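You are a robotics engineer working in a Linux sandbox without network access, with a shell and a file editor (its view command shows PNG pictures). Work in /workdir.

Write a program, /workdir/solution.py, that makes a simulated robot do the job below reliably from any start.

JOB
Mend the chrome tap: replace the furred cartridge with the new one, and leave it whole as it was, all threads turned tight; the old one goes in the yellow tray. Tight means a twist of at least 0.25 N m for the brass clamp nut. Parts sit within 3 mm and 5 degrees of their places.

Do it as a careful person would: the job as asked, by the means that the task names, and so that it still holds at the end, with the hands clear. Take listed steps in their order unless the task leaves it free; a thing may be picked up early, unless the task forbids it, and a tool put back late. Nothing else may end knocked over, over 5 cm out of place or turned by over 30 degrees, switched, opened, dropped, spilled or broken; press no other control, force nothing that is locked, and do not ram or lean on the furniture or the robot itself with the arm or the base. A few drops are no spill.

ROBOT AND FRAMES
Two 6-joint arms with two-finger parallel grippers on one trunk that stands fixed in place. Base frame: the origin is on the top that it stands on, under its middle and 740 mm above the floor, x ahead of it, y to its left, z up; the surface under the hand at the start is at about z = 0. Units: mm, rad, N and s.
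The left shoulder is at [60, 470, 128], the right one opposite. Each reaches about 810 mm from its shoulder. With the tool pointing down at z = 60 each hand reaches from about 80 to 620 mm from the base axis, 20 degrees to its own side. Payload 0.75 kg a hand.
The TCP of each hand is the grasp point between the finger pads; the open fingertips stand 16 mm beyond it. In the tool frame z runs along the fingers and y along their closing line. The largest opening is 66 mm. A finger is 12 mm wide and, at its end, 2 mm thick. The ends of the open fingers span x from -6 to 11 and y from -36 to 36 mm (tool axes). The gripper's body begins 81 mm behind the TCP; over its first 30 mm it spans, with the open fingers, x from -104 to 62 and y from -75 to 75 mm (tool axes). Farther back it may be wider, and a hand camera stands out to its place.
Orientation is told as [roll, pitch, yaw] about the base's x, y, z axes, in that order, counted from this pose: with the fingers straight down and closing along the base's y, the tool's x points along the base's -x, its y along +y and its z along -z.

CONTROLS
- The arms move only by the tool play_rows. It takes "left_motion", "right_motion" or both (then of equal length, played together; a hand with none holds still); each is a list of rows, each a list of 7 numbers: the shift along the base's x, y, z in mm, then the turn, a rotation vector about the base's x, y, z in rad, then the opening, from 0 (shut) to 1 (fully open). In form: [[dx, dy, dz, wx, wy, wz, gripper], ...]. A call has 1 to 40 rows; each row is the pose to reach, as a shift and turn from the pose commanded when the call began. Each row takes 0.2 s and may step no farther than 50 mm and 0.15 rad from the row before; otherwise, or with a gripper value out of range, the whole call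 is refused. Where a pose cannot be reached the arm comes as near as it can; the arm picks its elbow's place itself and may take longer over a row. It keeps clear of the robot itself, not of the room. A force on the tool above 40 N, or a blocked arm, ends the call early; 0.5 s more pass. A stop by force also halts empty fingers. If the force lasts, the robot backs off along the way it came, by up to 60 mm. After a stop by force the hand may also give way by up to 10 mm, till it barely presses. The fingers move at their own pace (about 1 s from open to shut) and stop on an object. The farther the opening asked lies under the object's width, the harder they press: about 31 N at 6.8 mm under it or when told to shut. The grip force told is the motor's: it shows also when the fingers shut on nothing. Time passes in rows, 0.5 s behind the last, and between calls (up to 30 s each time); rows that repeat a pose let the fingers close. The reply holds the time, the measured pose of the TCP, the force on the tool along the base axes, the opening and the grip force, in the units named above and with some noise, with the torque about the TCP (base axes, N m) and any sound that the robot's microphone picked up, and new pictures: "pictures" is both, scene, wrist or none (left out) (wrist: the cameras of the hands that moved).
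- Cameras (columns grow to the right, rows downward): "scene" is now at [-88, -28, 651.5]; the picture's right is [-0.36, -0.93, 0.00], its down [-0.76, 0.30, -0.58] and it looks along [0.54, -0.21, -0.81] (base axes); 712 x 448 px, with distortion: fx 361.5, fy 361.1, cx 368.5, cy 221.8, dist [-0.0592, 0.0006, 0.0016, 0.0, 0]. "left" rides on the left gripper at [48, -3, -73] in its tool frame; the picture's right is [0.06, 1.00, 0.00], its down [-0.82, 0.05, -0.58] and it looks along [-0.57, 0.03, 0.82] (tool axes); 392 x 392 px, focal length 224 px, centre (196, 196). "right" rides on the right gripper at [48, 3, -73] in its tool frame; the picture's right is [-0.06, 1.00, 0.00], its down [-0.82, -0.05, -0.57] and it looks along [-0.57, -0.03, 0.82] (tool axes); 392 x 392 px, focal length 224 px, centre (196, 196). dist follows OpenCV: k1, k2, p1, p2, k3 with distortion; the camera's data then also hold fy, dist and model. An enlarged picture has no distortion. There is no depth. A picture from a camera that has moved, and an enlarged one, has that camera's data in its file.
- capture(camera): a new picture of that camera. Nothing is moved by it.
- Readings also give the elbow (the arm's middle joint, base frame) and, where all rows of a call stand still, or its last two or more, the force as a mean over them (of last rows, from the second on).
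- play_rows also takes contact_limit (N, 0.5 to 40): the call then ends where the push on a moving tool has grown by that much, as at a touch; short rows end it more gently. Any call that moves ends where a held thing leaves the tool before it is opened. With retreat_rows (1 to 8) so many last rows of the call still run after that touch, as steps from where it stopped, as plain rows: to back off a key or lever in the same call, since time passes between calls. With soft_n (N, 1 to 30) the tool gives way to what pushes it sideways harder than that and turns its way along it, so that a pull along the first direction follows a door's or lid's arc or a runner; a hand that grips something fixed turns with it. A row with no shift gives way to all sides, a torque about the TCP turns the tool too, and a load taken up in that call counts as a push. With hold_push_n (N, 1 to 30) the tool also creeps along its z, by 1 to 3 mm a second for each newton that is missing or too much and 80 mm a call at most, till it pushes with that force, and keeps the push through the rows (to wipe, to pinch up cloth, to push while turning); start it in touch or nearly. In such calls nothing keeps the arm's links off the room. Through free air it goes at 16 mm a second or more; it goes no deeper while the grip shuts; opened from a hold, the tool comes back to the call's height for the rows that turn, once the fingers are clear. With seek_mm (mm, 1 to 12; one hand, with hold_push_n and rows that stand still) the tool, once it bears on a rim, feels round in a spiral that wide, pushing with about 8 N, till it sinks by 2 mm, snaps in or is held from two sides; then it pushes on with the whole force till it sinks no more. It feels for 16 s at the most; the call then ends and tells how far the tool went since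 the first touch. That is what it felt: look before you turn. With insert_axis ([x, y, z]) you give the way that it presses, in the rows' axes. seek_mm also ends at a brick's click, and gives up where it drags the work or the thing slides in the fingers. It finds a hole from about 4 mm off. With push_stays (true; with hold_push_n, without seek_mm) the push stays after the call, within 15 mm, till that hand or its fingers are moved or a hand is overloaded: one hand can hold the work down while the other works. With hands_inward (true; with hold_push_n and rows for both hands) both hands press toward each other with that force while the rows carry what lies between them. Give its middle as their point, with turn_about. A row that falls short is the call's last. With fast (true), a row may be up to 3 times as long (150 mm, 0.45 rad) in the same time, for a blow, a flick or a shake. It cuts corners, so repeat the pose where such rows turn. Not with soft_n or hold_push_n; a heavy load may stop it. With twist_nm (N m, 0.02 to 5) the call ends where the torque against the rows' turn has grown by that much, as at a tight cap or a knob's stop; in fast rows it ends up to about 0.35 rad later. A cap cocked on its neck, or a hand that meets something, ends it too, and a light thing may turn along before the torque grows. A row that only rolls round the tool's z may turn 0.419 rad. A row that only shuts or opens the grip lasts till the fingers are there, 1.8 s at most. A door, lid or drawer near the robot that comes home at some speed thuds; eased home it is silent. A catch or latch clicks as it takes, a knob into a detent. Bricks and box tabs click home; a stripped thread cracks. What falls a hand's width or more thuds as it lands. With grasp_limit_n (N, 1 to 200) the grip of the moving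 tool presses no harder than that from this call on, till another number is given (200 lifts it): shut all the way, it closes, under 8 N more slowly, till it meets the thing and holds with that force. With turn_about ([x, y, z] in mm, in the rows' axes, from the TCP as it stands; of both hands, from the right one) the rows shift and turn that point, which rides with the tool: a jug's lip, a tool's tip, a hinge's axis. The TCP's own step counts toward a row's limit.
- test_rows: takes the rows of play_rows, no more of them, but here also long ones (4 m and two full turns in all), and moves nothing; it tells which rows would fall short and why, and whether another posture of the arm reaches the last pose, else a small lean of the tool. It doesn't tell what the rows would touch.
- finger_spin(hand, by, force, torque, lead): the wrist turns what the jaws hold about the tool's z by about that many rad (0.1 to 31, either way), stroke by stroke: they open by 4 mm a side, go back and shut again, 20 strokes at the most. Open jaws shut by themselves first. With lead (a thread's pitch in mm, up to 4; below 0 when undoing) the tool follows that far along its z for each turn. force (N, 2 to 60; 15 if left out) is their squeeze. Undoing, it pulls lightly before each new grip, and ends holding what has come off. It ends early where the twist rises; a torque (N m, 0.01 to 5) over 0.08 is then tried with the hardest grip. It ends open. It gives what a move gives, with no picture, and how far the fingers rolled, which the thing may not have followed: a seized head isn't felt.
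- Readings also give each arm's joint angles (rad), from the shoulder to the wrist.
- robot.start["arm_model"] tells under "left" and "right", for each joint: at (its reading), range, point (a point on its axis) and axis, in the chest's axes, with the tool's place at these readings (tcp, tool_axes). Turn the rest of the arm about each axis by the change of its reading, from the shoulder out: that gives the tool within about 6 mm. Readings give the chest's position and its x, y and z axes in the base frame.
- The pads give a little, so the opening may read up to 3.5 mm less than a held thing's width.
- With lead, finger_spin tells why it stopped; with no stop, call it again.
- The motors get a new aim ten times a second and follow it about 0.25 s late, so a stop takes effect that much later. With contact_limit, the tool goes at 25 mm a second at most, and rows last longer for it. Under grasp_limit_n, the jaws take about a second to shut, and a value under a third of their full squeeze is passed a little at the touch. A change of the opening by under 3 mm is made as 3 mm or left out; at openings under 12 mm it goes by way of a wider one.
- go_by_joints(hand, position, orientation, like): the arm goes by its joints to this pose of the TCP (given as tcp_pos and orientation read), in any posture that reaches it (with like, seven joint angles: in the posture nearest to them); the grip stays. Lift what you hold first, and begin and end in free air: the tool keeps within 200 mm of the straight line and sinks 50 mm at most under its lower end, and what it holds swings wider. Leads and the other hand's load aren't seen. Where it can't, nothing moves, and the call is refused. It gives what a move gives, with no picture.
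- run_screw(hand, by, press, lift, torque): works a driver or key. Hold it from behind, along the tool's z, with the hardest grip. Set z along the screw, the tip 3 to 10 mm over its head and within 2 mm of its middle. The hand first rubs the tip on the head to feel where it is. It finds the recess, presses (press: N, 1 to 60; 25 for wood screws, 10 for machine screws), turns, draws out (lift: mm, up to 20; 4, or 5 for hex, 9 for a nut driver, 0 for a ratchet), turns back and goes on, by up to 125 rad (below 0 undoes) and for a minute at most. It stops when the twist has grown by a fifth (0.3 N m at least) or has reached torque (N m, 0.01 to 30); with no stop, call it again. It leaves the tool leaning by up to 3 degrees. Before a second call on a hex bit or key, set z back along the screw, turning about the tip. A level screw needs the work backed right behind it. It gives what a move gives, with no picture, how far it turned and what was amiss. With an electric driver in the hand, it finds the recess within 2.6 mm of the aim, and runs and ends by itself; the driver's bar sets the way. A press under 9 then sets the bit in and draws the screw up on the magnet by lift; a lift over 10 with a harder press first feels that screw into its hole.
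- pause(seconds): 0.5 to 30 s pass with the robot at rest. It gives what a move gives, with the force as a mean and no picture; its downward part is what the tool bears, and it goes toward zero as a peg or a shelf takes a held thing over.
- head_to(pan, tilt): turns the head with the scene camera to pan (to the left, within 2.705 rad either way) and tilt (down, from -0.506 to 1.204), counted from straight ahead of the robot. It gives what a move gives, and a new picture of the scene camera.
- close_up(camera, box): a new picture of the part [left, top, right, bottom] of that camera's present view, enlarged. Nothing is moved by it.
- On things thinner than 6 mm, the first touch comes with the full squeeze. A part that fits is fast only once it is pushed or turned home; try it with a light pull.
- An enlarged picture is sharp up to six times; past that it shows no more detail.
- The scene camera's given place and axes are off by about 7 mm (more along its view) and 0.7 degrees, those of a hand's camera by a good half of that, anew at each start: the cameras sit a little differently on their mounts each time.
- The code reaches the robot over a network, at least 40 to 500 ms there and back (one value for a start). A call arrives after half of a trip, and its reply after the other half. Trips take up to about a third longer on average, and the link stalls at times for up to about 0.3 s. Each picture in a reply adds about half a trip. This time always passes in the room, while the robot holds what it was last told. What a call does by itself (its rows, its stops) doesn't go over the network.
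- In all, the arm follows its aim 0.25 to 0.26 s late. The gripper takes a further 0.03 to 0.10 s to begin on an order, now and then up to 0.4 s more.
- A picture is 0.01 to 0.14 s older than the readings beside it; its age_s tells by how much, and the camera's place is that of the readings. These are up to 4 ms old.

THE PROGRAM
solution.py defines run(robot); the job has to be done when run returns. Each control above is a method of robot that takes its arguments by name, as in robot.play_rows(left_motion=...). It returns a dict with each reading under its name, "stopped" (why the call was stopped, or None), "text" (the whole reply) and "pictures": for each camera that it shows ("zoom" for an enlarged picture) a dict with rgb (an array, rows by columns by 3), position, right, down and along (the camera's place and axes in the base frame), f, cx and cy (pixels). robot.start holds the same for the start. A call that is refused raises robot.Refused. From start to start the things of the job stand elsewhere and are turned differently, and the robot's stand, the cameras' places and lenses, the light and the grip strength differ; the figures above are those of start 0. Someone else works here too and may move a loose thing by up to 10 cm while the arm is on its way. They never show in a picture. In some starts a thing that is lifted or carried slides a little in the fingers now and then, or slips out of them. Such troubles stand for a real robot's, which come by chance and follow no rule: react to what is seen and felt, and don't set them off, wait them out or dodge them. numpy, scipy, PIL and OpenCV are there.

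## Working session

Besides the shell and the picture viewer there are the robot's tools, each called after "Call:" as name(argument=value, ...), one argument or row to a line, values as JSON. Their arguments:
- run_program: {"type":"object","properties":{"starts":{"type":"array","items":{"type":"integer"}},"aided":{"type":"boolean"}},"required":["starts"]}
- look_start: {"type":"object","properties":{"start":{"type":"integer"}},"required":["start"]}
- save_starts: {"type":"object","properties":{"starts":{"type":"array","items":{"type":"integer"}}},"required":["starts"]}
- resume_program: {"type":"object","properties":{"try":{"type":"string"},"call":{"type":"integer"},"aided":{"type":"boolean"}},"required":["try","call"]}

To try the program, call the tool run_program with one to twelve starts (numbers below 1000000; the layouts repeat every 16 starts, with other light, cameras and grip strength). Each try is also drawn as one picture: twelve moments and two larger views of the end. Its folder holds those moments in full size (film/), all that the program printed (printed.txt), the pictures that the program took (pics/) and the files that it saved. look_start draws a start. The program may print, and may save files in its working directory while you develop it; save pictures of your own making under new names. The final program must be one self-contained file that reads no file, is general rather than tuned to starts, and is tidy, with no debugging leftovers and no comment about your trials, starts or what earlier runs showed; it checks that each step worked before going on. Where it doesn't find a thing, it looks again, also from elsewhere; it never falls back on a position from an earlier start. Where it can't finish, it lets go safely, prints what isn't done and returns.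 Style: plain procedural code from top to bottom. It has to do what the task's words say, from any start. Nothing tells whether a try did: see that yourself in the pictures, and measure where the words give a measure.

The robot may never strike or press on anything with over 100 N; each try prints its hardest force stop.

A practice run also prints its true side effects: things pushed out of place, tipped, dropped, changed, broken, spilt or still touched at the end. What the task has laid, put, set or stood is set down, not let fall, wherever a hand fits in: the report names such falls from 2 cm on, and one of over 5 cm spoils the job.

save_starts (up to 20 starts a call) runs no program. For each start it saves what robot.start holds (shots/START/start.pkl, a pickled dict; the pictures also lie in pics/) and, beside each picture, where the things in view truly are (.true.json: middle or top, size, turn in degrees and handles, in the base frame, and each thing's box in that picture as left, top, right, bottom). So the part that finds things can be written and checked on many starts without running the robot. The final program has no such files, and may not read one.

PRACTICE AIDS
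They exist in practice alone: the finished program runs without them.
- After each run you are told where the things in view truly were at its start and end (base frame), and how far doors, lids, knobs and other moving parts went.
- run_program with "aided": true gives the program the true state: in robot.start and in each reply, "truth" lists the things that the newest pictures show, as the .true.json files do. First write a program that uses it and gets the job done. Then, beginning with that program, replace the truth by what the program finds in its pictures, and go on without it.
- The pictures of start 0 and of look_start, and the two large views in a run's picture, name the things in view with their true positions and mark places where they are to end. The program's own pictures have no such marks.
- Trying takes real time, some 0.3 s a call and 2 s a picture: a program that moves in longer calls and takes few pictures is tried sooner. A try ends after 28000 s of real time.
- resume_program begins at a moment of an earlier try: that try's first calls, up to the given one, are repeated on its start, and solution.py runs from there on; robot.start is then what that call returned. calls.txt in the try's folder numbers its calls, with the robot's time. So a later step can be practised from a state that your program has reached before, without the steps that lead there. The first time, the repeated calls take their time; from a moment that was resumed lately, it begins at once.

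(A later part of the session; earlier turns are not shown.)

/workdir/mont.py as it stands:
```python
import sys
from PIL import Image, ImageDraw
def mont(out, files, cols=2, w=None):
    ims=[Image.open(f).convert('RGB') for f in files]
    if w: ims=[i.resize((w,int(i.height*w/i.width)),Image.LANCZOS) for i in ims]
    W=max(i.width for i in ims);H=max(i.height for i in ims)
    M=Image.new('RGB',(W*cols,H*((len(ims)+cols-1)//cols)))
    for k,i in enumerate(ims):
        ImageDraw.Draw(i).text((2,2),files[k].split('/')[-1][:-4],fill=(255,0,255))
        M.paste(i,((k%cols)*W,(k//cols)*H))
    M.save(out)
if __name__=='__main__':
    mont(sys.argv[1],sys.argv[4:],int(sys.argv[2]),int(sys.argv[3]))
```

```bash
cd /workdir/dev; cat steps.py; for f in e11 e12 e13 e14; do echo "#### $f"; cat $f.py; done
```

```text
YAW = -35.
VIEW = [49, 0, 343, 294]
STEM_TOP = 158.
AWAY = dict(left=np.array([-30., 40., 30.]), right=np.array([-25., -40., 20.]))
REST = dict(left=aimed([-130, 230, 220], -45), right=aimed([-130, -330, 230], 30))


def upright(xy, z, turn=0.):
    return pose(rotation([0, 0, np.radians(turn)]), [xy[0], xy[1], z])


def holding(name, P, yaw, tilt=0.):
    """The tool pose that grips the part standing at P."""
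    return over(P[:2, 3], P[2, 3] + PARTS[name]['hold'], yaw, tilt, 0 if name == 'nut' else PADS)


def see_held(job, hand, name):
    """Measure how the part lies in the fingers; false if it is not there."""
    arm = job[hand]
    pic = look(job, hand, VIEW)
    T = tool(job, hand)
    P, seen = fit_part(pic, PARTS[name], T @ arm['held'], (10, 2, 10), (.02, .1, 0))
    report(job, 'held ' + name, P, seen, inv(T) @ P)
    arm['pic'] = pic
    if seen < .55 or abs(job['now'][hand + '_gripper_width'] - PARTS[name]['width']) > 9:
        raise Trouble('lost')
    arm['held'] = arm['keyed'] = inv(T) @ P
    if name == 'lever':
        arm['keyed'] = inv(T) @ lever_turn(pic, P)
    return True


def part_at(job, hand):
    return tool(job, hand) @ job[hand]['keyed']


def carry(job, hand, P, pace=25., **options):
    return go(job, hand, P @ inv(job[hand]['keyed']), pace, **options)


def take_hold(job, hand, name, P):
    width = grip(job, hand, 0)
    T = tool(job, hand)
    job[hand]['held'] = job[hand]['keyed'] = inv(T) @ upright(P[:2, 3], P[2, 3], heading(T))
    show(job, 'gripped', hand)
    return abs(width - PARTS[name]['width']) < 3


def see_on_tap(job, name, reach=(4, 4, 0)):
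    pic = look(job, 'left', VIEW)
    P, seen = fit_part(pic, PARTS[name], upright(job['axis'], PARTS[name]['seat']), reach)
    report(job, 'on tap ' + name, P, seen)
    return P if seen > .5 else None


def wind_to(job, angle, **options):
    return roll(job, 'left', angle - joints(job, 'left')[5], **options)


def unscrew(job):
    for stroke in range(4):
        grip(job, 'left', .85)
        wind_to(job, -2.6)
        P = upright(job['axis'], PARTS['nut']['seat'] + 1.25 * stroke)
        settle(job, 'left', holding('nut', P, heading(tool(job, 'left'))), 1.5, 3)
        take_hold(job, 'left', 'nut', P)
        roll(job, 'left', 5.2, 1.25)


def come_over_tap(job):
    above = over(job['axis'], 190, YAW)
    go(job, 'left', moved(above, AWAY['left']), 30, 1.)
    go(job, 'left', above, 20, rest=1)


def leave_tap(job, hand='left'):
    go(job, hand, moved(tool(job, hand), AWAY[hand]), 12)


def take_off(job, name):
    part = PARTS[name]
    come_over_tap(job)
    P = see_on_tap(job, name)
    if name in ('shroud', 'nut'):
        job['axis'] = P[:2, 3]
    approach(job, 'left', holding(name, P, YAW))
    if name == 'nut':
        unscrew(job)
    else:
        settle(job, 'left', holding(name, P, YAW), 1.5, 3)
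        take_hold(job, 'left', name, P)
    if name == 'lever':
        play(job, 'left', ramp(np.array([0, 0, 26., 0, 0, 0]), 13))
    else:
        here = tool(job, 'left')
        approach(job, 'left', moved(here, [0, 0, max(188 - here[2, 3], STEM_TOP + part['height'] + 10 - part_at(job, 'left')[2, 3])]))
    show(job, 'lifted')
    see_held(job, 'left', name)
    leave_tap(job)


def set_down(job, name):
    part = PARTS[name]
    turn = 0 if name == 'lever' else YAW
    if name == 'nut':
        roll(job, 'left', np.radians((YAW - heading(tool(job, 'left'))) % 360 - 360))
    P = upright(part['place'], MAT_Z + part['height'], turn)
    carry(job, 'left', upright([-30, 110], 165 + part['height'], turn), 30)
    carry(job, 'left', moved(P, [0, 0, 70]), 30)
    carry(job, 'left', moved(P, [0, 0, 18]), 15, rest=1)
    see_held(job, 'left', name)
    push_down(job, 'left', 3, 10)
    show(job, 'down %.1f' % (part_at(job, 'left')[2, 3] - P[2, 3]))
    job['places'][name] = part_at(job, 'left')[:2, 3]
    grip(job, 'left', 1)
    go(job, 'left', moved(tool(job, 'left'), [0, 0, 70]), 20)
    go(job, 'left', over([-30, 110], 200, YAW), 30)


def push_down(job, hand, force, rows=10, **options):
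    q = joints(job, hand)
    down = chain(job[hand], q)[0][:3, :3] @ tool_at(job, hand, q)[:3, :3].T @ [0, 0, -1]
    return play(job, hand, [np.zeros(6)] * rows, hold_push_n=force, insert_axis=down.tolist(), **options)


def see_on_mat(job, hand, name, xy, reach):
    pic = look(job, hand, VIEW)
    P, seen = fit_part(pic, PARTS[name], upright(xy, MAT_Z + PARTS[name]['height']), (reach, reach, 0))
    report(job, 'on mat ' + name, P, seen)
    return P if seen > .6 else None


def fetch(job, name):
    xy = job['places'][name]
    go(job, 'left', over([-30, 110], 200, YAW), 30, 1.)
    go(job, 'left', over(xy, 120, YAW), 30, rest=1)
    P = see_on_mat(job, 'left', name, xy, 30)
    go(job, 'left', moved(holding(name, P, YAW), [0, 0, 40]), 15, rest=1)
    P = see_on_mat(job, 'left', name, P[:2, 3], 10)
    approach(job, 'left', holding(name, P, YAW))
    take_hold(job, 'left', name, P)
    go(job, 'left', moved(tool(job, 'left'), [0, 0, 50]), 15, rest=1)
    see_held(job, 'left', name)


def line_up(job, hand, target, z):
    for attempt in range(4):
        carry(job, hand, moved(target, [0, 0, z - target[2, 3]]), 7)
        miss = part_at(job, hand)[:3, 3] - target[:3, 3]
        show(job, 'line up %s' % miss.round(1), hand)
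        if np.linalg.norm(miss[:2]) < .9:
            return


def put_on(job, name, meets):
    part = PARTS[name]
    turn = 0 if name == 'lever' else YAW
    clear = upright(job['axis'], STEM_TOP + part['height'] + 13, turn)
    carry(job, 'left', upright([-30, 110], 165 + part['height'], turn), 30)
    carry(job, 'left', moved(clear, AWAY['left']), 30)
    carry(job, 'left', clear, 12, rest=1)
    see_held(job, 'left', name)
    target = upright(job['axis'], part['seat'], turn)
    if clear[2, 3] > meets + 25:
        carry(job, 'left', upright(job['axis'], (clear[2, 3] + meets + 4) / 2, turn), 7)
    line_up(job, 'left', target, meets + 4)
    see_held(job, 'left', name)
    save_state(job)
    push_down(job, 'left', 8, 20)
    show(job, 'pushed')
    see_held(job, 'left', name)
    save_state(job)


def let_go(job, hand='left'):
    grip(job, hand, 1)
    here = tool(job, hand)
    approach(job, hand, moved(here, [0, 0, 188 - here[2, 3]]), 25)


def scene_view(job, low, high):
    """An enlarged picture from the scene camera of the box between two corners."""
    corners = [(x, y, z) for x, y, z in np.stack(np.meshgrid(*zip(low, high)), -1).reshape(-1, 3)]
    pic = picture(job, 'scene', box_round(job['overview'], apply(inv(job['base'] @ told_pose(job['overview'])), corners), 1.59))
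    pic['T'] = job['base'] @ told_pose(pic)
    return pic


def patch(pic, z, colour):
    """The largest patch on the mat whose colour passes the test, as points on the level plane at z."""
    middle, half = np.array([-40., 0.]), np.array([175., 330.])
    top = np.log(cv2.GaussianBlur(top_view(pic['rgb'], plane_to_pixels(lens(pic), moved(pic['T'], np.r_[-middle, 0]), z), half, 1), (0, 0), 1) + 8)
    contours = cv2.findContours(colour(*top.transpose(2, 0, 1)).astype(np.uint8), cv2.RETR_EXTERNAL, cv2.CHAIN_APPROX_NONE)[0]
    best = max(contours, key=cv2.contourArea, default=None)
    return (None, 0) if best is None else ((best[:, 0] - half + middle).astype(np.float32), cv2.contourArea(best))


def survey_right_side(job):
    pic = scene_view(job, (-215, -320, 9), (130, -80, 60))
    edge, area = patch(pic, 32, lambda r, g, b: (b - r > .7) & (b - g > .15))
    job['places']['cartridge'] = edge.mean(0).astype(float)
    print('blue', edge.mean(0), area)
    edge, area = patch(pic, 39, lambda r, g, b: (g - b > .9) & (r - b > 1))
    middle, size, angle = cv2.minAreaRect(edge)
    P, seen = fit_part(pic, PARTS['tray'], upright(middle, 39, angle), (20, 20, 0), (0, 0, .05), np.r_[-10:11:4, 80:101:4])
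    print('tray', area, P[:3, 3], heading(P), seen)
    job['tray'] = P


def bearing(job, hand, xy):
    """The direction from the hand's shoulder to a place, in degrees."""
    x, y = np.array(xy) - apply(job['base'], job[hand]['points'][0])[:2]
    return np.degrees(np.arctan2(y, x))


def take_old(job):
    yaw = bearing(job, 'right', job['axis'])
    P = upright(job['axis'], 143.5)
    above = over(job['axis'], 190, yaw, 35)
    go(job, 'right', moved(above, 2 * AWAY['right']), 30, 1.)
    go(job, 'right', above, 20, rest=1)
    pic = look(job, 'right', VIEW)
    P, seen = fit_part(pic, PARTS['stem'], P, (4, 4, 4), (0, 0, .03))
    report(job, 'seated cartridge', P, seen)
    approach(job, 'right', holding('cartridge', P, yaw, 35))
    settle(job, 'right', holding('cartridge', P, yaw, 35), 1.5, 3)
    take_hold(job, 'right', 'cartridge', P)
    approach(job, 'right', moved(tool(job, 'right'), [0, 0, 52]))
    see_held(job, 'right', 'cartridge')
    P, seen = fit_part(job['right']['pic'], PARTS['socket'], upright(job['axis'], 114), (5, 5, 5))
    report(job, 'socket', P, seen)
    leave_tap(job, 'right')


def lay_in_tray(job):
    yaw = 110.
    lying = lambda T: upright(T[:2, 3], 50.5, yaw) @ small([16, 0, 0, 0, np.radians(65), 0])
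    carry(job, 'right', upright([-100, -150], 190, 70), 30)
    carry(job, 'right', moved(lying(job['tray']), [0, 0, 75]), 30, rest=1)
    see_held(job, 'right', 'cartridge')
    P, seen = fit_part(look(job, 'right'), PARTS['tray'], job['tray'], (20, 20, 0), (0, 0, .05))
    print('tray', P[:3, 3], heading(P), seen)
    carry(job, 'right', moved(lying(P), [0, 0, 25]), 12)
    for below in (1, 3, 5):
        carry(job, 'right', moved(lying(P), [0, 0, -below]), 6)
        show(job, 'down %.1f' % (part_at(job, 'right')[2, 3] - 50.5), 'right')
        if part_at(job, 'right')[2, 3] < 52.5:
            break
    look(job, 'right')
    truths(job, 'furred')
    grip(job, 'right', .55)
    go(job, 'right', moved(tool(job, 'right'), [0, 0, 90]), 15, rest=1)
    look(job, 'right')
    truths(job, 'furred')


def fetch_new(job):
    job['which'] = 'new'
    xy = job['places']['cartridge']
    yaw = bearing(job, 'right', xy)
    go(job, 'right', over(xy, 170, yaw, 28), 30, 1.)
    go(job, 'right', over(xy, 125, yaw, 28), 20, rest=1)
    P = see_on_mat(job, 'right', 'cartridge', xy, 25)
    approach(job, 'right', holding('cartridge', P, yaw, 28))
    P = see_on_mat(job, 'right', 'cartridge', P[:2, 3], 5)
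    settle(job, 'right', holding('cartridge', P, yaw, 28), 1.2, 3)
    look(job, 'right', VIEW)
    take_hold(job, 'right', 'cartridge', P)
    go(job, 'right', moved(tool(job, 'right'), [0, 0, 50]), 12, rest=1)
    see_held(job, 'right', 'cartridge')


def put_in(job):
    yaw = bearing(job, 'right', job['axis'])
    clear = upright(job['axis'], 114 + 65.5 + 14, yaw)
    carry(job, 'right', moved(clear, 2 * AWAY['right']), 30)
    carry(job, 'right', clear, 15, rest=1)
    see_held(job, 'right', 'cartridge')
    S, seen = fit_part(job['right']['pic'], PARTS['socket'], upright(job['axis'], 114), (5, 5, 5))
    report(job, 'socket', S, seen)
    line_up(job, 'right', upright(S[:2, 3], 143.5, yaw), S[2, 3] + 65.5 + 3)
    see_held(job, 'right', 'cartridge')
    save_state(job)
    push_down(job, 'right', 6, 20)
    show(job, 'pushed', 'right')
    see_held(job, 'right', 'cartridge')
    save_state(job)
    let_go(job, 'right')
    leave_tap(job, 'right')
    go(job, 'right', REST['right'], 30)


def see_stem(job):
    """The pose of the cartridge in the tap, its y axis along the dark bar on its neck."""
    wide = look(job, 'left', VIEW)
    guess = upright(job['axis'], 145.5)
    c = project(lens(wide), wide['T'], guess[:3, 3]) * 294 / 392 + VIEW[:2]
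    pic = look(job, 'left', np.r_[c - 65, c + 65])
    P, seen = fit_part(pic, PARTS['stem'], guess, (2, 2, 5), (0, 0, .05), range(0, 90, 6))
    eye = apply(inv(P), pic['T'][:3, 3])
    spots = np.array([(0, 6.3 * np.sign(eye[1]), 0), (6.3 * np.sign(eye[0]), 0, 0)])
    light = sample(cv2.blur(pic['rgb'].astype(np.float32), (5, 5)), project(lens(pic), pic['T'], apply(P, spots))).sum(1)
    if light[1] < light[0]:
        P = P @ small([0, 0, 0, 0, 0, np.pi / 2])
    report(job, 'stem %.1f %s cartridge' % (heading(P), light), P, seen)
    return P


def turn_home(job):
    for attempt in range(4):
        P = see_stem(job)
        off = (heading(P) + 90) % 180 - 90
        if P[2, 3] < 146 and abs(off) < 5:
            return
        goal = over(P[:2, 3], P[2, 3] - 3, YAW, pads=0)
        approach(job, 'left', goal)
        settle(job, 'left', goal, 1.2, 3)
        grip(job, 'left', 0)
        show(job, 'gripped')
        way = -np.sign(off)
        roll(job, 'left', np.radians(-off - 8 * way), pace=.2)
        show(job, 'rolled')
        for k in range(4):
            roll(job, 'left', np.radians(4 * way), pace=.015, hold_push_n=4, twist_nm=.15)
            show(job, 'swept')
            picture(job, 'left');truths(job, 'new')
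        let_go(job)
        go(job, 'left', over(job['axis'], 188, YAW), 15, rest=1)
    raise Trouble('cartridge')
#### e11
def run(robot):
    job=dev_job(robot);job['axis']=np.zeros(2);job['places']={}
    go(job,'right',REST['right'],30)
    survey_right_side(job)
    for name in ('lever','shroud','nut','ring'):
        take_off(job,name)
        set_down(job,name)
    come_over_tap(job);see_stem(job);leave_tap(job)
    go(job,'left',REST['left'],30)
    save_state(job)
    take_old(job);save_state(job)
    lay_in_tray(job);save_state(job)
    fetch_new(job);save_state(job)
    put_in(job)
    come_over_tap(job);save_state(job);see_stem(job)
#### e12
def run(robot):
    job=dev_job(robot)
    turn_home(job);leave_tap(job);save_state(job)
    fetch(job,'ring');put_on(job,'ring',167);let_go(job);see_on_tap(job,'ring',(2,2,6));leave_tap(job)
    fetch(job,'nut');put_on(job,'nut',162)
#### e13
def run(robot):
    job=dev_job(robot);tot=0
    def rl(a,**k):
        q=joints(job,'left')[5];roll(job,'left',a,**k);d=joints(job,'left')[5]-q
        return d
    tot+=rl(-2.9,hold_push_n=5);show(job,'%.2f'%tot);see_held(job,'left','nut')
    for a in (5.2,5.2,3.):
        grip(job,'left',.85);wind_to(job,2.6)
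        P=upright(job['axis'],137.5+tot/4.19)
        settle(job,'left',holding('nut',P,heading(tool(job,'left'))),1.5,3);take_hold(job,'left','nut',P)
        tot+=rl(-a,hold_push_n=5,twist_nm=.25);show(job,'%.2f'%tot);see_held(job,'left','nut')
    grip(job,'left',.85);wind_to(job,2.6)
    settle(job,'left',holding('nut',upright(job['axis'],133.5),heading(tool(job,'left'))),1.5,3);take_hold(job,'left','nut',P)
    save_state(job)
    for k in range(30):
        tot+=rl(-.15,pace=.05);T=job['now']['left_wrist_torque'][2];print('%.2f'%tot,T,end=' | ')
        if T>.2: picture(job,'left');truths(job,'nut','body')
        if T>.8: break
#### e14
def run(robot):
    job=dev_job(robot);job['robot'].n=358;tot=-17.71;arm=job['left']
    q=joints(job,'left');arm['told']=chain(arm,q-lag(job,'left',q))[0][:3,:3]
    grip(job,'left',.85);G=lambda:over(job['axis'],130,heading(tool(job,'left')),pads=0)
    settle(job,'left',G(),1.5,3);wind_to(job,.5);settle(job,'left',G(),1.5,3);grip(job,'left',0);show(job);save_state(job)
    for k in range(34):
        q=joints(job,'left')[5];roll(job,'left',-.1,pace=.034);tot+=joints(job,'left')[5]-q;T=job['now']['left_wrist_torque'][2];print('%.2f'%tot,T,end=' | ')
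        if T>.2: picture(job,'left');print([(t['yaw'],t['foot_top_z']) for k,t in job['robot'].truth.items() if 'nut' in k or 'body' in k],job['now']['text'].split('\n')[-1][:40])
        if T>.9: break
```

```bash
cd /workdir/dev; cat lg.py tr.py lab.py an.py t22.py; ls ../runs; ls ../runs/025*| head -50
```

```text
import sys
from an import *
L=load(sys.argv[1]);a,b=int(sys.argv[2]),int(sys.argv[3]);h=sys.argv[4] if len(sys.argv)>4 else 'left'
for d in L:
    if a<=d['n']<=b:
        r=d['r'];kw=dict(d['kw']);m=kw.pop(h+'_motion',None)
        if h+'_tcp_pos' not in r or d['call']!='play_rows': print(d['n'],d['call']);continue
        T=np.array(d['x'][h]);e=np.degrees(Rot.from_matrix(T[:3,:3]@R0).as_euler('xyz'))
        print(d['n'],'cmd',None if m is None else (len(m),np.round(m[-1],2).tolist()),kw if m else '','->',T[:3,3].round(1),e.round(1),'F',r[h+'_contact_force'],'Tz',r[h+'_wrist_torque'][2],'w',r[h+'_gripper_width'],'q6',r[h+'_joint angles'][-1],(r['stopped'] or '')[:60])
import sys
from an import *
L=load(sys.argv[1]);a,b=int(sys.argv[2]),int(sys.argv[3])
for d in L:
    t=d['r'].get('truth')
    if a<=d['n']<=b and t and d['r'].get('pics'):
        print(d['n'],[(x['name'][-9:],x['centre'],x['yaw'],x['tilt']) for x in t if 'centre' in x and any(k in x['name'] for k in sys.argv[4:])])
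from an import *
import pickle,glob,os
for f in ('head','vis','edge','core','shapes','parts','steps'):
    if os.path.exists('/workdir/dev/%s.py'%f): exec(open('/workdir/dev/%s.py'%f).read())
def state(run):
    return pickle.load(open(sorted(glob.glob('/workdir/runs/%s/state_*.pkl'%run))[0],'rb'))
def shot(L,n,slab=None,hand='left'):
    d=[d for d in L if d['n']==n][0];p=rgb(list(d['r']['pics'].values())[0])
    p['tool']=np.array(d['x'][hand]);p['mount']=np.array(d['x'][hand+'_mount']);p['T']=p['tool']@p['mount'];p['width']=d['r'].get(hand+'_gripper_width')
    if slab:
        v=locate(slab,p,p['T'],False)
        if v and v['sigma']<.4: p['T']=v['T'];p['tool']=v['T']@inv(p['mount']);p['sigma']=v['sigma']
    return p
def overlay(p,pts,scale=2,col=(0,255,0),img=None):
    im=cv2.resize(p['rgb'][:,:,::-1],None,fx=scale,fy=scale,interpolation=cv2.INTER_CUBIC) if img is None else img
    for q in pts:
        if np.all(np.abs(q)<5000): cv2.circle(im,tuple(np.round(((q+.5)*scale-.5)*16).astype(int).tolist()),16,col,-1,cv2.LINE_AA,4)
    return im
def sheet(ims,cols,w=None,out='/workdir/pics/a.png'):
    if w: ims=[cv2.resize(i,(w,int(i.shape[0]*w/i.shape[1])),interpolation=cv2.INTER_AREA) for i in ims]
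    H=max(i.shape[0] for i in ims);W=max(i.shape[1] for i in ims);M=np.zeros((H*((len(ims)+cols-1)//cols),W*cols,3),np.uint8)
    for k,i in enumerate(ims): M[k//cols*H:k//cols*H+i.shape[0],k%cols*W:k%cols*W+i.shape[1]]=i
    cv2.imwrite(out,M)
import json, numpy as np, cv2
from scipy.spatial.transform import Rotation as Rot
np.set_printoptions(precision=3,suppress=True,linewidth=200)
R0=np.diag([-1.,1.,-1.])
def load(run):
    L=[json.loads(l) for l in open(f'/workdir/runs/{run}/log.jsonl')]
    for d in L:
        for c,p in d['r'].get('pics',{}).items():
            for k in p:
                if isinstance(p[k],list): p[k]=np.array(p[k])
            p['file']=f'/workdir/runs/{run}/p%03d_%s.png'%(d['n'],c)
    return L
def rgb(p):
    p['rgb']=cv2.imread(p['file'])[:,:,::-1].copy(); return p
def rot(r,h='left'): return Rot.from_euler('xyz',r[h+'_orientation']).as_matrix()@R0
IDX=[0,1,3,4,5,6]
class Arm:
    def __init__(s,st,h='left'):
        m=st['arm_model'][h];c=np.array(st['chest position'])
        s.at=np.array(m['at'])[IDX];s.pt=np.array(m['point'])[IDX]+c;s.ax=np.array(m['axis'])[IDX];s.ax/=np.linalg.norm(s.ax,axis=1)[:,None]
        s.tcp=np.array(m['tcp'])+c;s.R=Rot.from_matrix(np.array(m['tool_axes']).T).as_matrix()
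    def fk(s,q):
        R=np.eye(3);t=np.zeros(3);P=[];A=[]
        for j in range(6):
            P.append(R@s.pt[j]+t);A.append(R@s.ax[j])
            Q=Rot.from_rotvec(s.ax[j]*(q[j]-s.at[j])).as_matrix()
            t=t+R@(s.pt[j]-Q@s.pt[j]);R=R@Q
        p=R@s.tcp+t
        J=np.array([np.r_[np.cross(a,p-o),a] for a,o in zip(A,P)]).T
        return p,R@s.R,J
    def ik(s,p,R,q):
        q=np.array(q,float)
        for _ in range(30):
            a,B,J=s.fk(q);e=np.r_[p-a,Rot.from_matrix(R@B.T).as_rotvec()*200];J=J.copy();J[3:]*=200
            q+=np.linalg.solve(J.T@J+1e-2*np.eye(6),J.T@e)
            if np.abs(e).max()<1e-4:break
        return q
from lab import *
job=pickle.load(open('/workdir/runs/015_start2/state_44.pkl','rb'));told=job['left']['told']
L=[d for d in load('022_start2') if 44<d['n']<=225]+[d for d in load('023_start2') if 225<d['n']<=300]+[d for d in load('024_start2') if d['n']>300]
out=[]
for d in L:
    m=d['kw'].get('left_motion')
    if not m: continue
    job['now']=d['r'];told=rotation(m[-1][3:6])@told
    q=joints(job,'left');C=chain(job['left'],q-lag(job,'left',q))[0]
    if d['r']['stopped']: told=read_pose(job,'left')[:3,:3]
    e=(told[:,2]-C[:3,2])[:2]*1000;e2=(told[:,2]-read_pose(job,'left')[:3,2])[:2]*1000
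    T=np.array(d['x']['left'])
    if np.hypot(*T[:2,3])<30 and d['n']<335: out.append('%d%s%s(%d,%d)'%(d['n'],'H'*('hold_push_n' in d['kw']),'S'*bool(d['r']['stopped']),*e2))
print(' '.join(out))
002_start1
003_start0
004_start0
005_start2
006_start2
006_start5
006_start9
007_start2
008_start2
009_start2
010_start2
011_start2
012_start2
013_start2
014_start12
014_start14
014_start2
014_start5
014_start7
014_start9
015_start12
015_start14
015_start2
015_start5
015_start7
015_start9
016_start7
017_start2
018_start2
019_start2
020_start2
021_start2
022_start2
023_start2
024_start2
025_start2
calls.txt
film
film.png
log.jsonl
p379_left.png
p381_left.png
p383_left.png
p385_left.png
p387_left.png
p389_left.png
p392_left.png
p394_left.png
p398_left.png
p400_left.png
pics
printed.txt
solution.py
state_365.pkl
```

View /workdir/runs/023_start2/film.png

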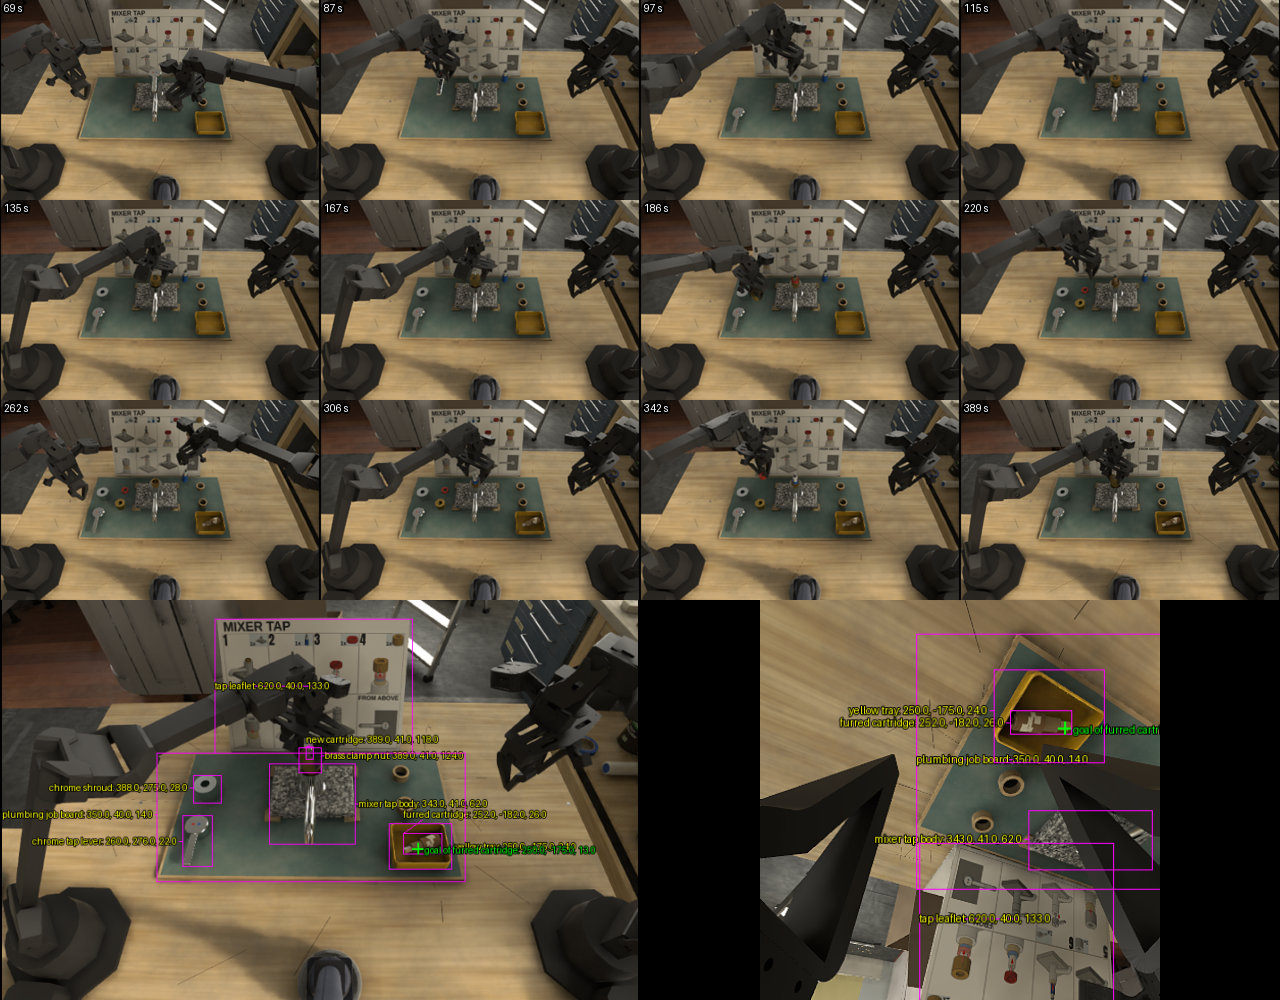

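```bash
cd /workdir; cut -c1-260 runs/022_start2/printed.txt | head -90; tail -3 runs/022_start2/calls.txt | cut -c1-200
```

```text
blue [  83.87  -128.704] 755.5
tray 8734.0 [-144.505 -211.821   39.   ] 2.478243422639312 0.65625
49   on tap lever [  1.4   0.1 165. ] lean [-0.  0.] seen 0.74  slab (146, 0.15) | T ([357.0, 40.0, 152.0], -90.0, 0)
54 gripped p [  3.6  -2.3 159.2] o [  0.    0.1 -35. ] F [-1.9, 1.8, -0.9] T [0.0, -0.06, 0.02] w 47.0 32.6 
55 lifted p [  3.2  -2.4 195. ] o [ -0.5  -1.  -34.6] F [-9.7, 11.5, -6.2] T [-0.12, -0.24, 0.02] w 47.0 33.1 heard: pop
56   held lever [  0.9  -0.3 200.7] lean [-0.7  2.3] seen 0.74 in tool [ 2.8  0.2 -6. ] slab (108, 0.3) | T ([357.0, 39.0, 187.0], -89.0, 2)
61   held lever [-100.2  239.6   52.4] lean [-0.1 -0.4] seen 0.83 in tool [ 2.7  0.2 -5.9] slab None | T ([256.0, 280.0, 40.0], -91.0, 1)
62 down -1.0 p [-94.8 234.6  28.1] o [  0.8   1.4 -34.8] F [-4.6, 3.3, 18.2] T [0.14, 0.38, -0.16] w 47.0 33.0 
68   on tap shroud [  0.8  -0.1 139. ] lean [-0.  0.] seen 0.82  slab (191, 0.07) | T ([390.0, 40.0, 120.0], -90.0, 0)
75 gripped p [  3.2  -1.6 124.6] o [  0.1   0.  -34.9] F [0.0, 0.7, 0.0] T [0.01, -0.01, -0.02] w 48.7 33.0 
80 lifted p [  4.   -2.2 192.7] o [  0.1  -0.3 -34.7] F [-5.9, 5.9, -1.5] T [-0.25, -0.12, 0.0] w 48.7 33.2 
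81   held shroud [  1.7  -0.5 208.4] lean [-0.3  0.3] seen 0.92 in tool [  2.8   0.1 -15.4] slab (177, 0.12) | T ([391.0, 39.0, 188.0], -90.0, 1)
86   held shroud [ -1.8 236.9  63.3] lean [-0. -0.] seen 0.95 in tool [  2.8   0.1 -15.4] slab None | T ([387.0, 277.0, 43.0], -90.0, 0)
87 down 0.4 p [  1.8 233.1  31.9] o [  0.2   0.1 -35.3] F [-1.1, 1.6, 16.4] T [0.17, 0.39, -0.08] w 48.7 33.2 
93   on tap nut [  0.8  -0.  133. ] lean [-0.  0.] seen 0.86  slab (203, 0.07) | T ([390.0, 40.0, 119.0], -90.0, 0)
104 gripped p [  0.8   0.1 129.2] o [  0.2  -0.3 160.6] F [-12.6, 13.9, -0.3] T [-0.42, -0.18, 0.07] w 40.2 33.2 
110 gripped p [  0.    0.1 128.8] o [ -0.3  -0.2 160.9] F [3.0, -3.5, 1.1] T [-0.03, 0.08, 0.0] w 40.0 32.5 
116 gripped p [  1.    0.7 132. ] o [  0.3   0.  160.6] F [5.2, -5.4, 6.5] T [0.19, 0.29, -0.02] w 40.0 32.7 
123 gripped p [  2.    0.3 132.8] o [ -0.1  -0.  160.7] F [2.0, -1.5, -0.4] T [0.23, 0.11, 0.02] w 40.2 33.5 
129 lifted p [  0.9  -2.6 193.6] o [ 0.2  0.4 97.7] F [-8.7, 10.5, -5.7] T [-0.23, -0.17, 0.0] w 40.0 32.6 
130   held nut [  0.6  -1.3 198.4] lean [-0.2  0.8] seen 0.92 in tool [-1.5 -0.  -4.8] slab (134, 0.16) | T ([389.0, 39.0, 184.0], 18.0, 1)
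136   held nut [-51.3 153.5  51.9] lean [-0.1 -0.1] seen 1.00 in tool [-1.2 -0.  -5.2] slab None | T ([337.0, 194.0, 38.0], -115.0, 0)
137 down 0.3 p [-51.2 153.5  31. ] o [  0.4   0.3 -35.1] F [-1.0, 2.0, 17.3] T [0.21, 0.28, -0.11] w 40.0 32.3 
143   on tap ring [  0.9  -0.2 129. ] lean [0. 0.] seen 0.82  slab (216, 0.07) | T ([389.0, 41.0, 125.0], -49.0, 0)
149 gripped p [  3.3  -1.8 135.2] o [  0.1   0.2 -35. ] F [2.2, -2.1, 0.4] T [-0.13, -0.2, 0.03] w 30.0 33.4 
153 lifted p [  4.4  -3.3 189.2] o [  0.2   0.1 -34.5] F [-4.3, 6.1, -1.7] T [-0.24, -0.16, -0.01] w 30.0 33.2 
154   held ring [  2.4  -1.7 184.7] lean [-0.5  0.2] seen 0.96 in tool [3.  0.1 4.7] slab (191, 0.11) | T ([391.0, 39.0, 179.0], -49.0, 0)
159   held ring [ 35.7 148.6  35.8] lean [0.3 0.2] seen 0.99 in tool [3.1 0.1 4.6] slab None | T ([423.0, 190.0, 30.0], -49.0, 1)
160 down 3.5 p [ 36.9 143.2  26.1] o [  0.2   0.7 -35.5] F [-2.2, 3.4, 20.6] T [-0.02, 0.49, -0.11] w 30.0 32.7 
161 down 3.4 p [ 36.9 143.1  26. ] o [  0.2   0.6 -35.6] F [-11.7, 10.4, 26.5] T [-0.07, 0.36, -0.28] w 30.0 33.1 
162 down 3.5 p [ 37.1 143.2  26.1] o [  0.2   0.5 -35.6] F [-0.3, 0.6, 0.8] T [-0.07, 0.04, 0.0] w 30.0 33.5 stops so far: 1, the hardest at 52 N | stopped in row 2 (left hand): the force on the tool passed its limit at 52 N (the readings are from after the st
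169   stem 2.9 [ 53.257 140.66 ] cartridge [  0.5   0.1 144.2] lean [ 0. -0.] seen 0.82  slab (62, 0.41) | T ([389.0, 41.0, 118.0], -89.0, 0)
SAVED state 171
174   seated cartridge [ -1.3   0.4 145.1] lean [0. 0.] seen 0.91  slab (14, 1.83) | T ([389.0, 41.0, 118.0], -89.0, 0)
179 gripped p [ -0.3   2.2 146.5] o [ -0.3 -35.2  56.8] F [-0.5, -1.0, -0.1] T [-0.09, 0.12, 0.01] w 16.5 32.9 stops so far: 1, the hardest at 52 N
184   held cartridge [ -1.8   1.  196.9] lean [-0.7 -1.4] seen 0.85 in tool [ 2.8 -0.2 -0.9] slab (17, 1.36) | T ([389.0, 42.0, 170.0], -89.0, 1)
184   socket [ -1.2   0.5 114.9] lean [-0. -0.] seen 0.61  slab (17, 1.36) | T ([343.0, 41.0, 62.0], -90.0, 0)
SAVED state 185
188   held cartridge [-149.9 -200.8  126.4] lean [-17.9  48.7] seen 0.91 in tool [ 2.8 -0.1 -1.1] slab None | T ([248.0, -182.0, 115.0], -11.0, 65)
tray [-139.929 -215.77    39.   ] 0.6380276442626814 0.53125
191 down -1.1 p [-147.6 -199.5   47. ] o [ -0.5  31.5 109.7] F [-0.1, 2.8, 6.1] T [-0.31, 0.11, -0.14] w 16.5 33.4 stops so far: 1, the hardest at 52 N
   TRUTH furred cartridge [252.0, -182.0, 39.0] [25.0, 25.0, 80.0] yaw -12.0 tilt 66 [6.0, 71.0]
   TRUTH furred cartridge [252.0, -182.0, 26.0] [25.0, 25.0, 80.0] yaw 20.0 tilt 90 [8.0, 43.0]
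SAVED state 195
198   on mat cartridge [  95.2 -130.7   74.5] lean [-0.  0.] seen 0.95  slab (18, 0.61) | T ([485.0, -90.0, 49.0], -7.0, 0)
203   on mat cartridge [  95.4 -130.6   74.5] lean [ 0. -0.] seen 0.90  slab None | T ([485.0, -90.0, 49.0], -7.0, 0)
208 gripped p [  99.2 -127.1   73.1] o [ -0.1 -28.2  42.4] F [-2.8, -1.9, 0.4] T [-0.04, 0.04, -0.01] w 16.2 32.5 stops so far: 1, the hardest at 52 N
210   held cartridge [  94.6 -130.7  120. ] lean [ 1.  -0.3] seen 0.93 in tool [ 4.1 -0.3 -5. ] slab None | T ([484.0, -90.0, 93.0], -7.0, 1)
SAVED state 210
213   held cartridge [  0.2  -1.3 192.2] lean [-0.3 -0.1] seen 0.92 in tool [ 4.4 -0.2 -5.8] slab (38, 0.45) | T ([391.0, 40.0, 164.0], 7.0, 0)
213   socket [ -1.    0.5 115.4] lean [ 0. -0.] seen 0.60  slab (38, 0.45) | T ([343.0, 41.0, 62.0], -90.0, 0)
214 line up [ 2.5  1.1 43.3] p [  4.9   7.3 183.8] o [ -0.8 -28.   56.9] F [0.3, 1.5, 4.0] T [-0.24, 0.07, -0.05] w 16.2 33.1 stops so far: 1, the hardest at 52 N
215 line up [-0.2  0.2 34.8] p [  2.3   6.3 175.1] o [ -0.4 -27.2  56.7] F [6.4, 9.8, 3.9] T [-0.28, 0.03, -0.01] w 16.2 33.4 stops so far: 1, the hardest at 52 N
216   held cartridge [ -1.2   0.6 178.3] lean [0.4 0.3] seen 0.93 in tool [ 4.4 -0.2 -5.8] slab (43, 0.36) | T ([390.0, 42.0, 150.0], 7.0, 1)
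SAVED state 216
217 pushed p [  2.1   5.6 146.6] o [ -0.4 -28.   56.5] F [6.3, 10.4, 9.4] T [-0.2, 0.24, 0.02] w 16.2 32.8 stops so far: 1, the hardest at 52 N
218   held cartridge [  1.5   0.3 147.4] lean [1.2 1.3] seen 0.84 in tool [ 3.8 -0.2 -4.5] slab (46, 0.26) | T ([390.0, 41.0, 122.0], 7.0, 0)
SAVED state 218
SAVED state 225
227   stem 96.6 [238.59   66.643] cartridge [  0.6   0.5 148. ] lean [ 0. -0.] seen 0.89  slab (57, 0.41) | T ([390.0, 41.0, 122.0], 7.0, 0)
225 298.3 s play_rows
226 298.5 s close_up
227 298.8 s close_up
```

```bash
cd /workdir/dev; python3 - <<'E'
import json,glob,re,collections
c=collections.OrderedDict()
for f in sorted(glob.glob('/workdir/runs/*/log.jsonl')):
    for l in open(f):
        d=json.loads(l);t=d['r'].get('text','')
        for x in t.split('\n'):
            if x.startswith(('left_','right_','clock','chest','head','left joints','right joints')) or d['call']=='start': continue
            k=re.sub(r'[-\d.]+','#',x)[:150]
            c.setdefault(k,[0,x,f[14:25],d['n'],d['r'].get('stopped') is not None])[0]+=1
for k,v in c.items(): print(v[0],v[2],v[3],v[4],v[1][:420])
E
cut -c1-1500 ../runs/025_start2/printed.txt | head -20
```

```text
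5 004_start0/ 2 False right hand out of reach, approached as far as the arm can: row 5 (row 5: joint 5 at its end (1 is at the shoulder); short by 23.0 mm and 0.0 rad)
4 004_start0/ 3 False right hand out of reach, approached as far as the arm can: row 1 (row 1: the arm is stretched; short by 21.0 mm and 0.0 rad)
219 004_start0/ 4 False taken
298 004_start0/ 7 False 2.00 times; it has an f, cx and cy of its own
14 007_start2/ 43 False heard: pop
3 010_start2/ 1 False left hand would fall short: row 1 (row 1: joint 5 at its end (1 is at the shoulder); short by 443.0 mm and 0.0 rad; no clear posture reaches the last pose from here)
4 011_start2/ 3 True stopped in row 7 (left hand): the force on the tool changed by as much as was asked; the commanded pose now lies on the row's line, as far along as the tool got
1 012_start2/ 103 True fingers rolled: -2.321
1 012_start2/ 103 True strokes: 5
1 012_start2/ 103 True stopped: the arm has no room for the strokes
227 015_start2/ 66 True stops so far: 1, the hardest at 40 N
7 015_start2/ 66 True stopped in row 1 (left hand): the force on the tool passed its limit at 40 N (the readings are from after the stop); the commanded pose is now the measured one
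6 021_start2/ 46 False left hand out of reach, approached as far as the arm can: row 4 (row 4: the arm is stretched; short by 3.0 mm and 0.0 rad)
1 024_start2/ 309 False left hand out of reach, approached as far as the arm can: row 6 (row 6: joint 6 at its end (1 is at the shoulder); short by 0.0 mm and 0.279 rad)
1 025_start2/ 401 True stopped in row 1 (left hand): the held thing left the tool; the commanded pose is now the measured one
365  p [  1.   -0.5 130.1] o [ -0.5  -0.5 -22.8] F [15.8, -19.9, 4.0] T [0.62, 0.14, -0.01] w 41.2 34.1 stops so far: 2, the hardest at 52 N
SAVED state 365
-17.80 0.11 | -17.90 0.04 | -18.00 0.09 | -18.10 0.11 | -18.20 0.01 | -18.30 0.04 | -18.40 0.09 | -18.50 0.04 | -18.60 0.04 | -18.70 0.05 | -18.80 0.03 | -18.90 0.13 | -18.98 0.23 | [(-92.0, [106.0, 133.0]), (-90.0, [9.0, 114.0])] stops so far: 2, the hardest at 52 N
-19.07 0.34 | [(-96.0, [106.0, 133.0]), (-90.0, [9.0, 114.0])] stops so far: 2, the hardest at 52 N
-19.18 0.26 | [(-96.0, [106.0, 133.0]), (-90.0, [9.0, 114.0])] stops so far: 2, the hardest at 52 N
-19.26 0.44 | [(-96.0, [106.0, 133.0]), (-90.0, [9.0, 114.0])] stops so far: 2, the hardest at 52 N
-19.35 0.46 | [(-98.0, [106.0, 133.0]), (-90.0, [9.0, 114.0])] stops so far: 2, the hardest at 52 N
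-19.45 0.49 | [(-100.0, [106.0, 133.0]), (-90.0, [9.0, 114.0])] stops so far: 2, the hardest at 52 N
-19.59 0.13 | -19.67 0.32 | [(-100.0, [106.0, 133.0]), (-90.0, [9.0, 114.0])] stops so far: 2, the hardest at 52 N
-19.78 0.28 | [(-100.0, [106.0, 133.0]), (-90.0, [9.0, 114.0])] stops so far: 2, the hardest at 52 N
-19.91 0.06 | -20.01 0.02 | -20.09 0.25 | [(-100.0, [107.0, 134.0]), (-90.0, [8.0, 116.0])] stops so far: 2, the hardest at 52 N
-20.18 0.39 | [(-82.0, [107.0, 135.0]), (-90.0, [7.0, 117.0])] stops so far: 2, the hardest at 52 N
-20.21 -0.07 | -20.31 0.02 | -20.40 0.02 | -20.51 0.04 | -20.61 0.0 | -20.71 0.04 | -20.81 0.05 | -20.92 0.05 | -21.01 0.07 | 
```

```bash
cd /workdir; python3 mont.py pics/a.png 3 420 runs/022_start2/p093_zoom.png runs/022_start2/p130_zoom.png runs/022_start2/p136_zoom.png runs/022_start2/p049_zoom.png runs/022_start2/p056_zoom.png runs/022_start2/p081_zoom.png; cd dev; python3 lg.py 022_start2 98 130 | cut -c1-220
```

```text
98 cmd (2, [-0.19, 0.15, -12.28, 0.0, 0.0, 0.0, 1.0]) {} -> [ -0.6   0.4 126. ] [  0.1   0.5 -35. ] F [13.7, -15.8, 3.3] Tz -0.01 w 65.7 q6 0.284 
99 cmd (1, [0.0, 0.0, 0.0, 0.0, 0.0, 0.0, 0.85]) {} -> [ -0.9  -0.  124.6] [ -0.2   0.5 -35. ] F [14.7, -16.9, 3.6] Tz -0.02 w 55.7 q6 0.284 
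100 cmd (8, [0.0, 0.0, 0.0, -0.16, -0.17, -2.87, 0.85]) {} -> [ -0.7   1.2 124.1] [ -0.5   0.1 160.2] F [13.9, -17.5, 2.7] Tz -0.02 w 55.7 q6 -2.587 
101 cmd (1, [1.67, -1.47, 3.23, -0.01, 0.01, -0.0, 0.85]) {} -> [ -1.2  -0.  131.8] [  0.1   0.2 159.8] F [-6.2, 6.6, -4.8] Tz 0.06 w 55.7 q6 -2.595 
102 cmd (1, [2.05, -0.04, -5.78, 0.01, 0.01, 0.01, 0.85]) {} -> [ -0.   -1.  131.3] [  0.2   0.5 159.9] F [7.5, -9.8, 3.6] Tz -0.05 w 55.7 q6 -2.595 
103 cmd (1, [0.78, 1.03, -4.92, 0.01, 0.01, 0.01, 0.85]) {} -> [  1.2   1.  129. ] [  0.1  -0.1 160.3] F [-11.2, 12.0, -4.6] Tz 0.01 w 55.7 q6 -2.594 
104 cmd (1, [0.0, 0.0, 0.0, 0.0, 0.0, 0.0, 0.0]) {} -> [  0.8   0.1 129.2] [  0.2  -0.3 160.6] F [-12.6, 13.9, -0.3] Tz 0.07 w 40.2 q6 -2.587 
105 cmd (13, [0.1, 0.06, 1.24, 0.41, 0.26, 5.18, 0.0]) {} -> [  1.3   1.1 130.1] [ 0.8  0.2 97.6] F [8.4, -11.8, 10.7] Tz -0.07 w 39.9 q6 2.592 
106 cmd (1, [0.0, 0.0, 0.0, 0.0, 0.0, 0.0, 0.85]) {} -> [  2.1   0.4 128.4] [ 0.7  0.4 98.4] F [7.1, -7.5, 4.0] Tz -0.04 w 55.9 q6 2.606 
107 cmd (14, [0.0, 0.0, 0.0, -0.41, -0.26, -5.18, 0.85]) {} -> [  3.8   1.2 126.3] [ -0.   -0.6 160.9] F [3.4, -5.2, 1.7] Tz -0.04 w 55.9 q6 -2.587 
108 cmd (1, [-3.4, -1.07, 3.76, -0.0, -0.01, 0.0, 0.85]) {} -> [  0.6  -0.4 122.1] [ -0.2  -0.7 160.2] F [13.3, -16.0, 3.1] Tz -0.02 w 55.9 q6 -2.59 
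109 cmd (1, [0.2, 0.56, 6.99, -0.01, -0.01, 0.01, 0.85]) {} -> [  1.   -0.  128.1] [ -0.2  -0.1 160.9] F [13.8, -15.0, 1.1] Tz -0.04 w 55.9 q6 -2.581 
110 cmd (1, [0.0, 0.0, 0.0, 0.0, 0.0, 0.0, 0.0]) {} -> [  0.    0.1 128.8] [ -0.3  -0.2 160.9] F [3.0, -3.5, 1.1] Tz 0.0 w 40.0 q6 -2.58 
111 cmd (13, [0.07, 0.08, 1.25, 0.31, 0.32, 5.18, 0.0]) {} -> [  0.5   2.1 129.7] [ 0.4 -0.2 98.4] F [9.4, -12.0, 1.2] Tz -0.05 w 40.0 q6 2.611 
112 cmd (1, [0.0, 0.0, 0.0, 0.0, 0.0, 0.0, 0.85]) {} -> [  0.7   0.6 128.7] [-0.   0.2 99.1] F [5.0, -5.4, -3.1] Tz 0.0 w 56.0 q6 2.623 
113 cmd (14, [0.0, 0.0, 0.0, -0.31, -0.32, -5.21, 0.85]) {} -> [  0.5  -0.1 134.6] [ -0.1   0.5 160.4] F [4.5, -5.7, 0.0] Tz 0.01 w 56.0 q6 -2.587 
114 cmd (1, [0.2, -0.12, -6.05, 0.0, 0.01, -0.0, 0.85]) {} -> [ -1.4  -0.2 132.7] [  0.1   0.1 159.6] F [8.2, -10.5, 4.1] Tz -0.03 w 56.0 q6 -2.601 
115 cmd (1, [2.49, -0.02, -3.63, 0.0, 0.0, 0.01, 0.85]) {} -> [  0.2  -0.2 131.9] [  0.2   0.1 160.2] F [-11.5, 15.8, -4.6] Tz 0.03 w 56.0 q6 -2.592 
116 cmd (1, [0.0, 0.0, 0.0, 0.0, 0.0, 0.0, 0.0]) {} -> [  1.    0.7 132. ] [  0.3   0.  160.6] F [5.2, -5.4, 6.5] Tz -0.02 w 40.0 q6 -2.587 
117 cmd (13, [0.09, 0.07, 1.24, 0.38, 0.28, 5.18, 0.0]) {} -> [  0.7   0.2 133.1] [ 0.5  0.3 97.6] F [-0.6, 1.0, 3.6] Tz -0.03 w 40.0 q6 2.595 
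118 cmd (1, [0.0, 0.0, 0.0, 0.0, 0.0, 0.0, 0.85]) {} -> [  1.1  -0.2 133.1] [ 0.5  0.4 98.4] F [-4.8, 5.9, 0.4] Tz -0.03 w 56.0 q6 2.609 
119 cmd (14, [0.0, 0.0, 0.0, -0.38, -0.28, -5.19, 0.85]) {} -> [  4.4   1.3 131.3] [  0.1  -0.  160.4] F [5.8, -6.0, 2.9] Tz -0.03 w 56.0 q6 -2.594 
120 cmd (1, [-3.66, -1.11, 0.86, 0.0, -0.0, 0.0, 0.85]) {} -> [  0.4   0.2 125.6] [ -0.2  -0.4 160. ] F [11.7, -13.2, 2.9] Tz -0.02 w 56.0 q6 -2.595 
121 cmd (1, [0.55, -0.27, 7.01, -0.01, -0.01, 0.01, 0.85]) {} -> [ -0.1   0.8 128.6] [ -0.4  -0.5 160.5] F [-2.9, 3.8, -5.5] Tz 0.02 w 56.0 q6 -2.585 
122 cmd (1, [1.07, -0.96, 3.15, -0.01, -0.01, -0.0, 0.85]) {} -> [  0.8  -0.3 130.1] [ -0.2  -0.1 160.5] F [7.3, -7.5, 0.2] Tz -0.02 w 56.0 q6 -2.585 
123 cmd (1, [0.0, 0.0, 0.0, 0.0, 0.0, 0.0, 0.0]) {} -> [  2.    0.3 132.8] [ -0.1  -0.  160.7] F [2.0, -1.5, -0.4] Tz 0.02 w 40.2 q6 -2.583 
124 cmd (13, [0.07, 0.09, 1.24, 0.31, 0.36, 5.18, 0.0]) {} -> [  1.2  -1.3 133.8] [ 0.3  0.2 97.9] F [11.3, -12.7, 4.5] Tz -0.05 w 40.0 q6 2.602 
125 cmd (2, [0.04, 0.24, 13.09, 0.0, 0.0, -0.0, 0.0]) {} -> [  1.6  -1.6 149.8] [ 0.1  0.8 98.4] F [-6.5, 7.2, -6.6] Tz -0.01 w 40.0 q6 2.611 
126 cmd (2, [-0.1, 0.31, 4.9, 0.02, 0.01, -0.01, 0.0]) {} -> [  1.3  -1.4 161.6] [ 0.3  0.4 98.1] F [-13.5, 15.3, -6.9] Tz 0.0 w 40.0 q6 2.609 
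127 cmd (2, [0.29, -0.03, 9.73, 0.0, -0.0, -0.01, 0.0]) {} -> [  1.4  -1.1 170.9] [ 0.1  0.5 98. ] F [-13.2, 15.8, -7.2] Tz 0.0 w 40.0 q6 2.606 
128 cmd (2, [0.32, -0.3, 9.99, 0.0, 0.0, -0.01, 0.0]) {} -> [  2.5  -3.  180.6] [ 0.3  0.2 97.7] F [-12.2, 15.2, -6.6] Tz 0.01 w 40.0 q6 2.604 
129 cmd (2, [-0.68, 1.34, 12.24, -0.01, -0.01, -0.0, 0.0]) {} -> [  0.9  -2.6 193.6] [ 0.2  0.4 97.7] F [-8.7, 10.5, -5.7] Tz 0.0 w 40.0 q6 2.606 
130 close_up
```

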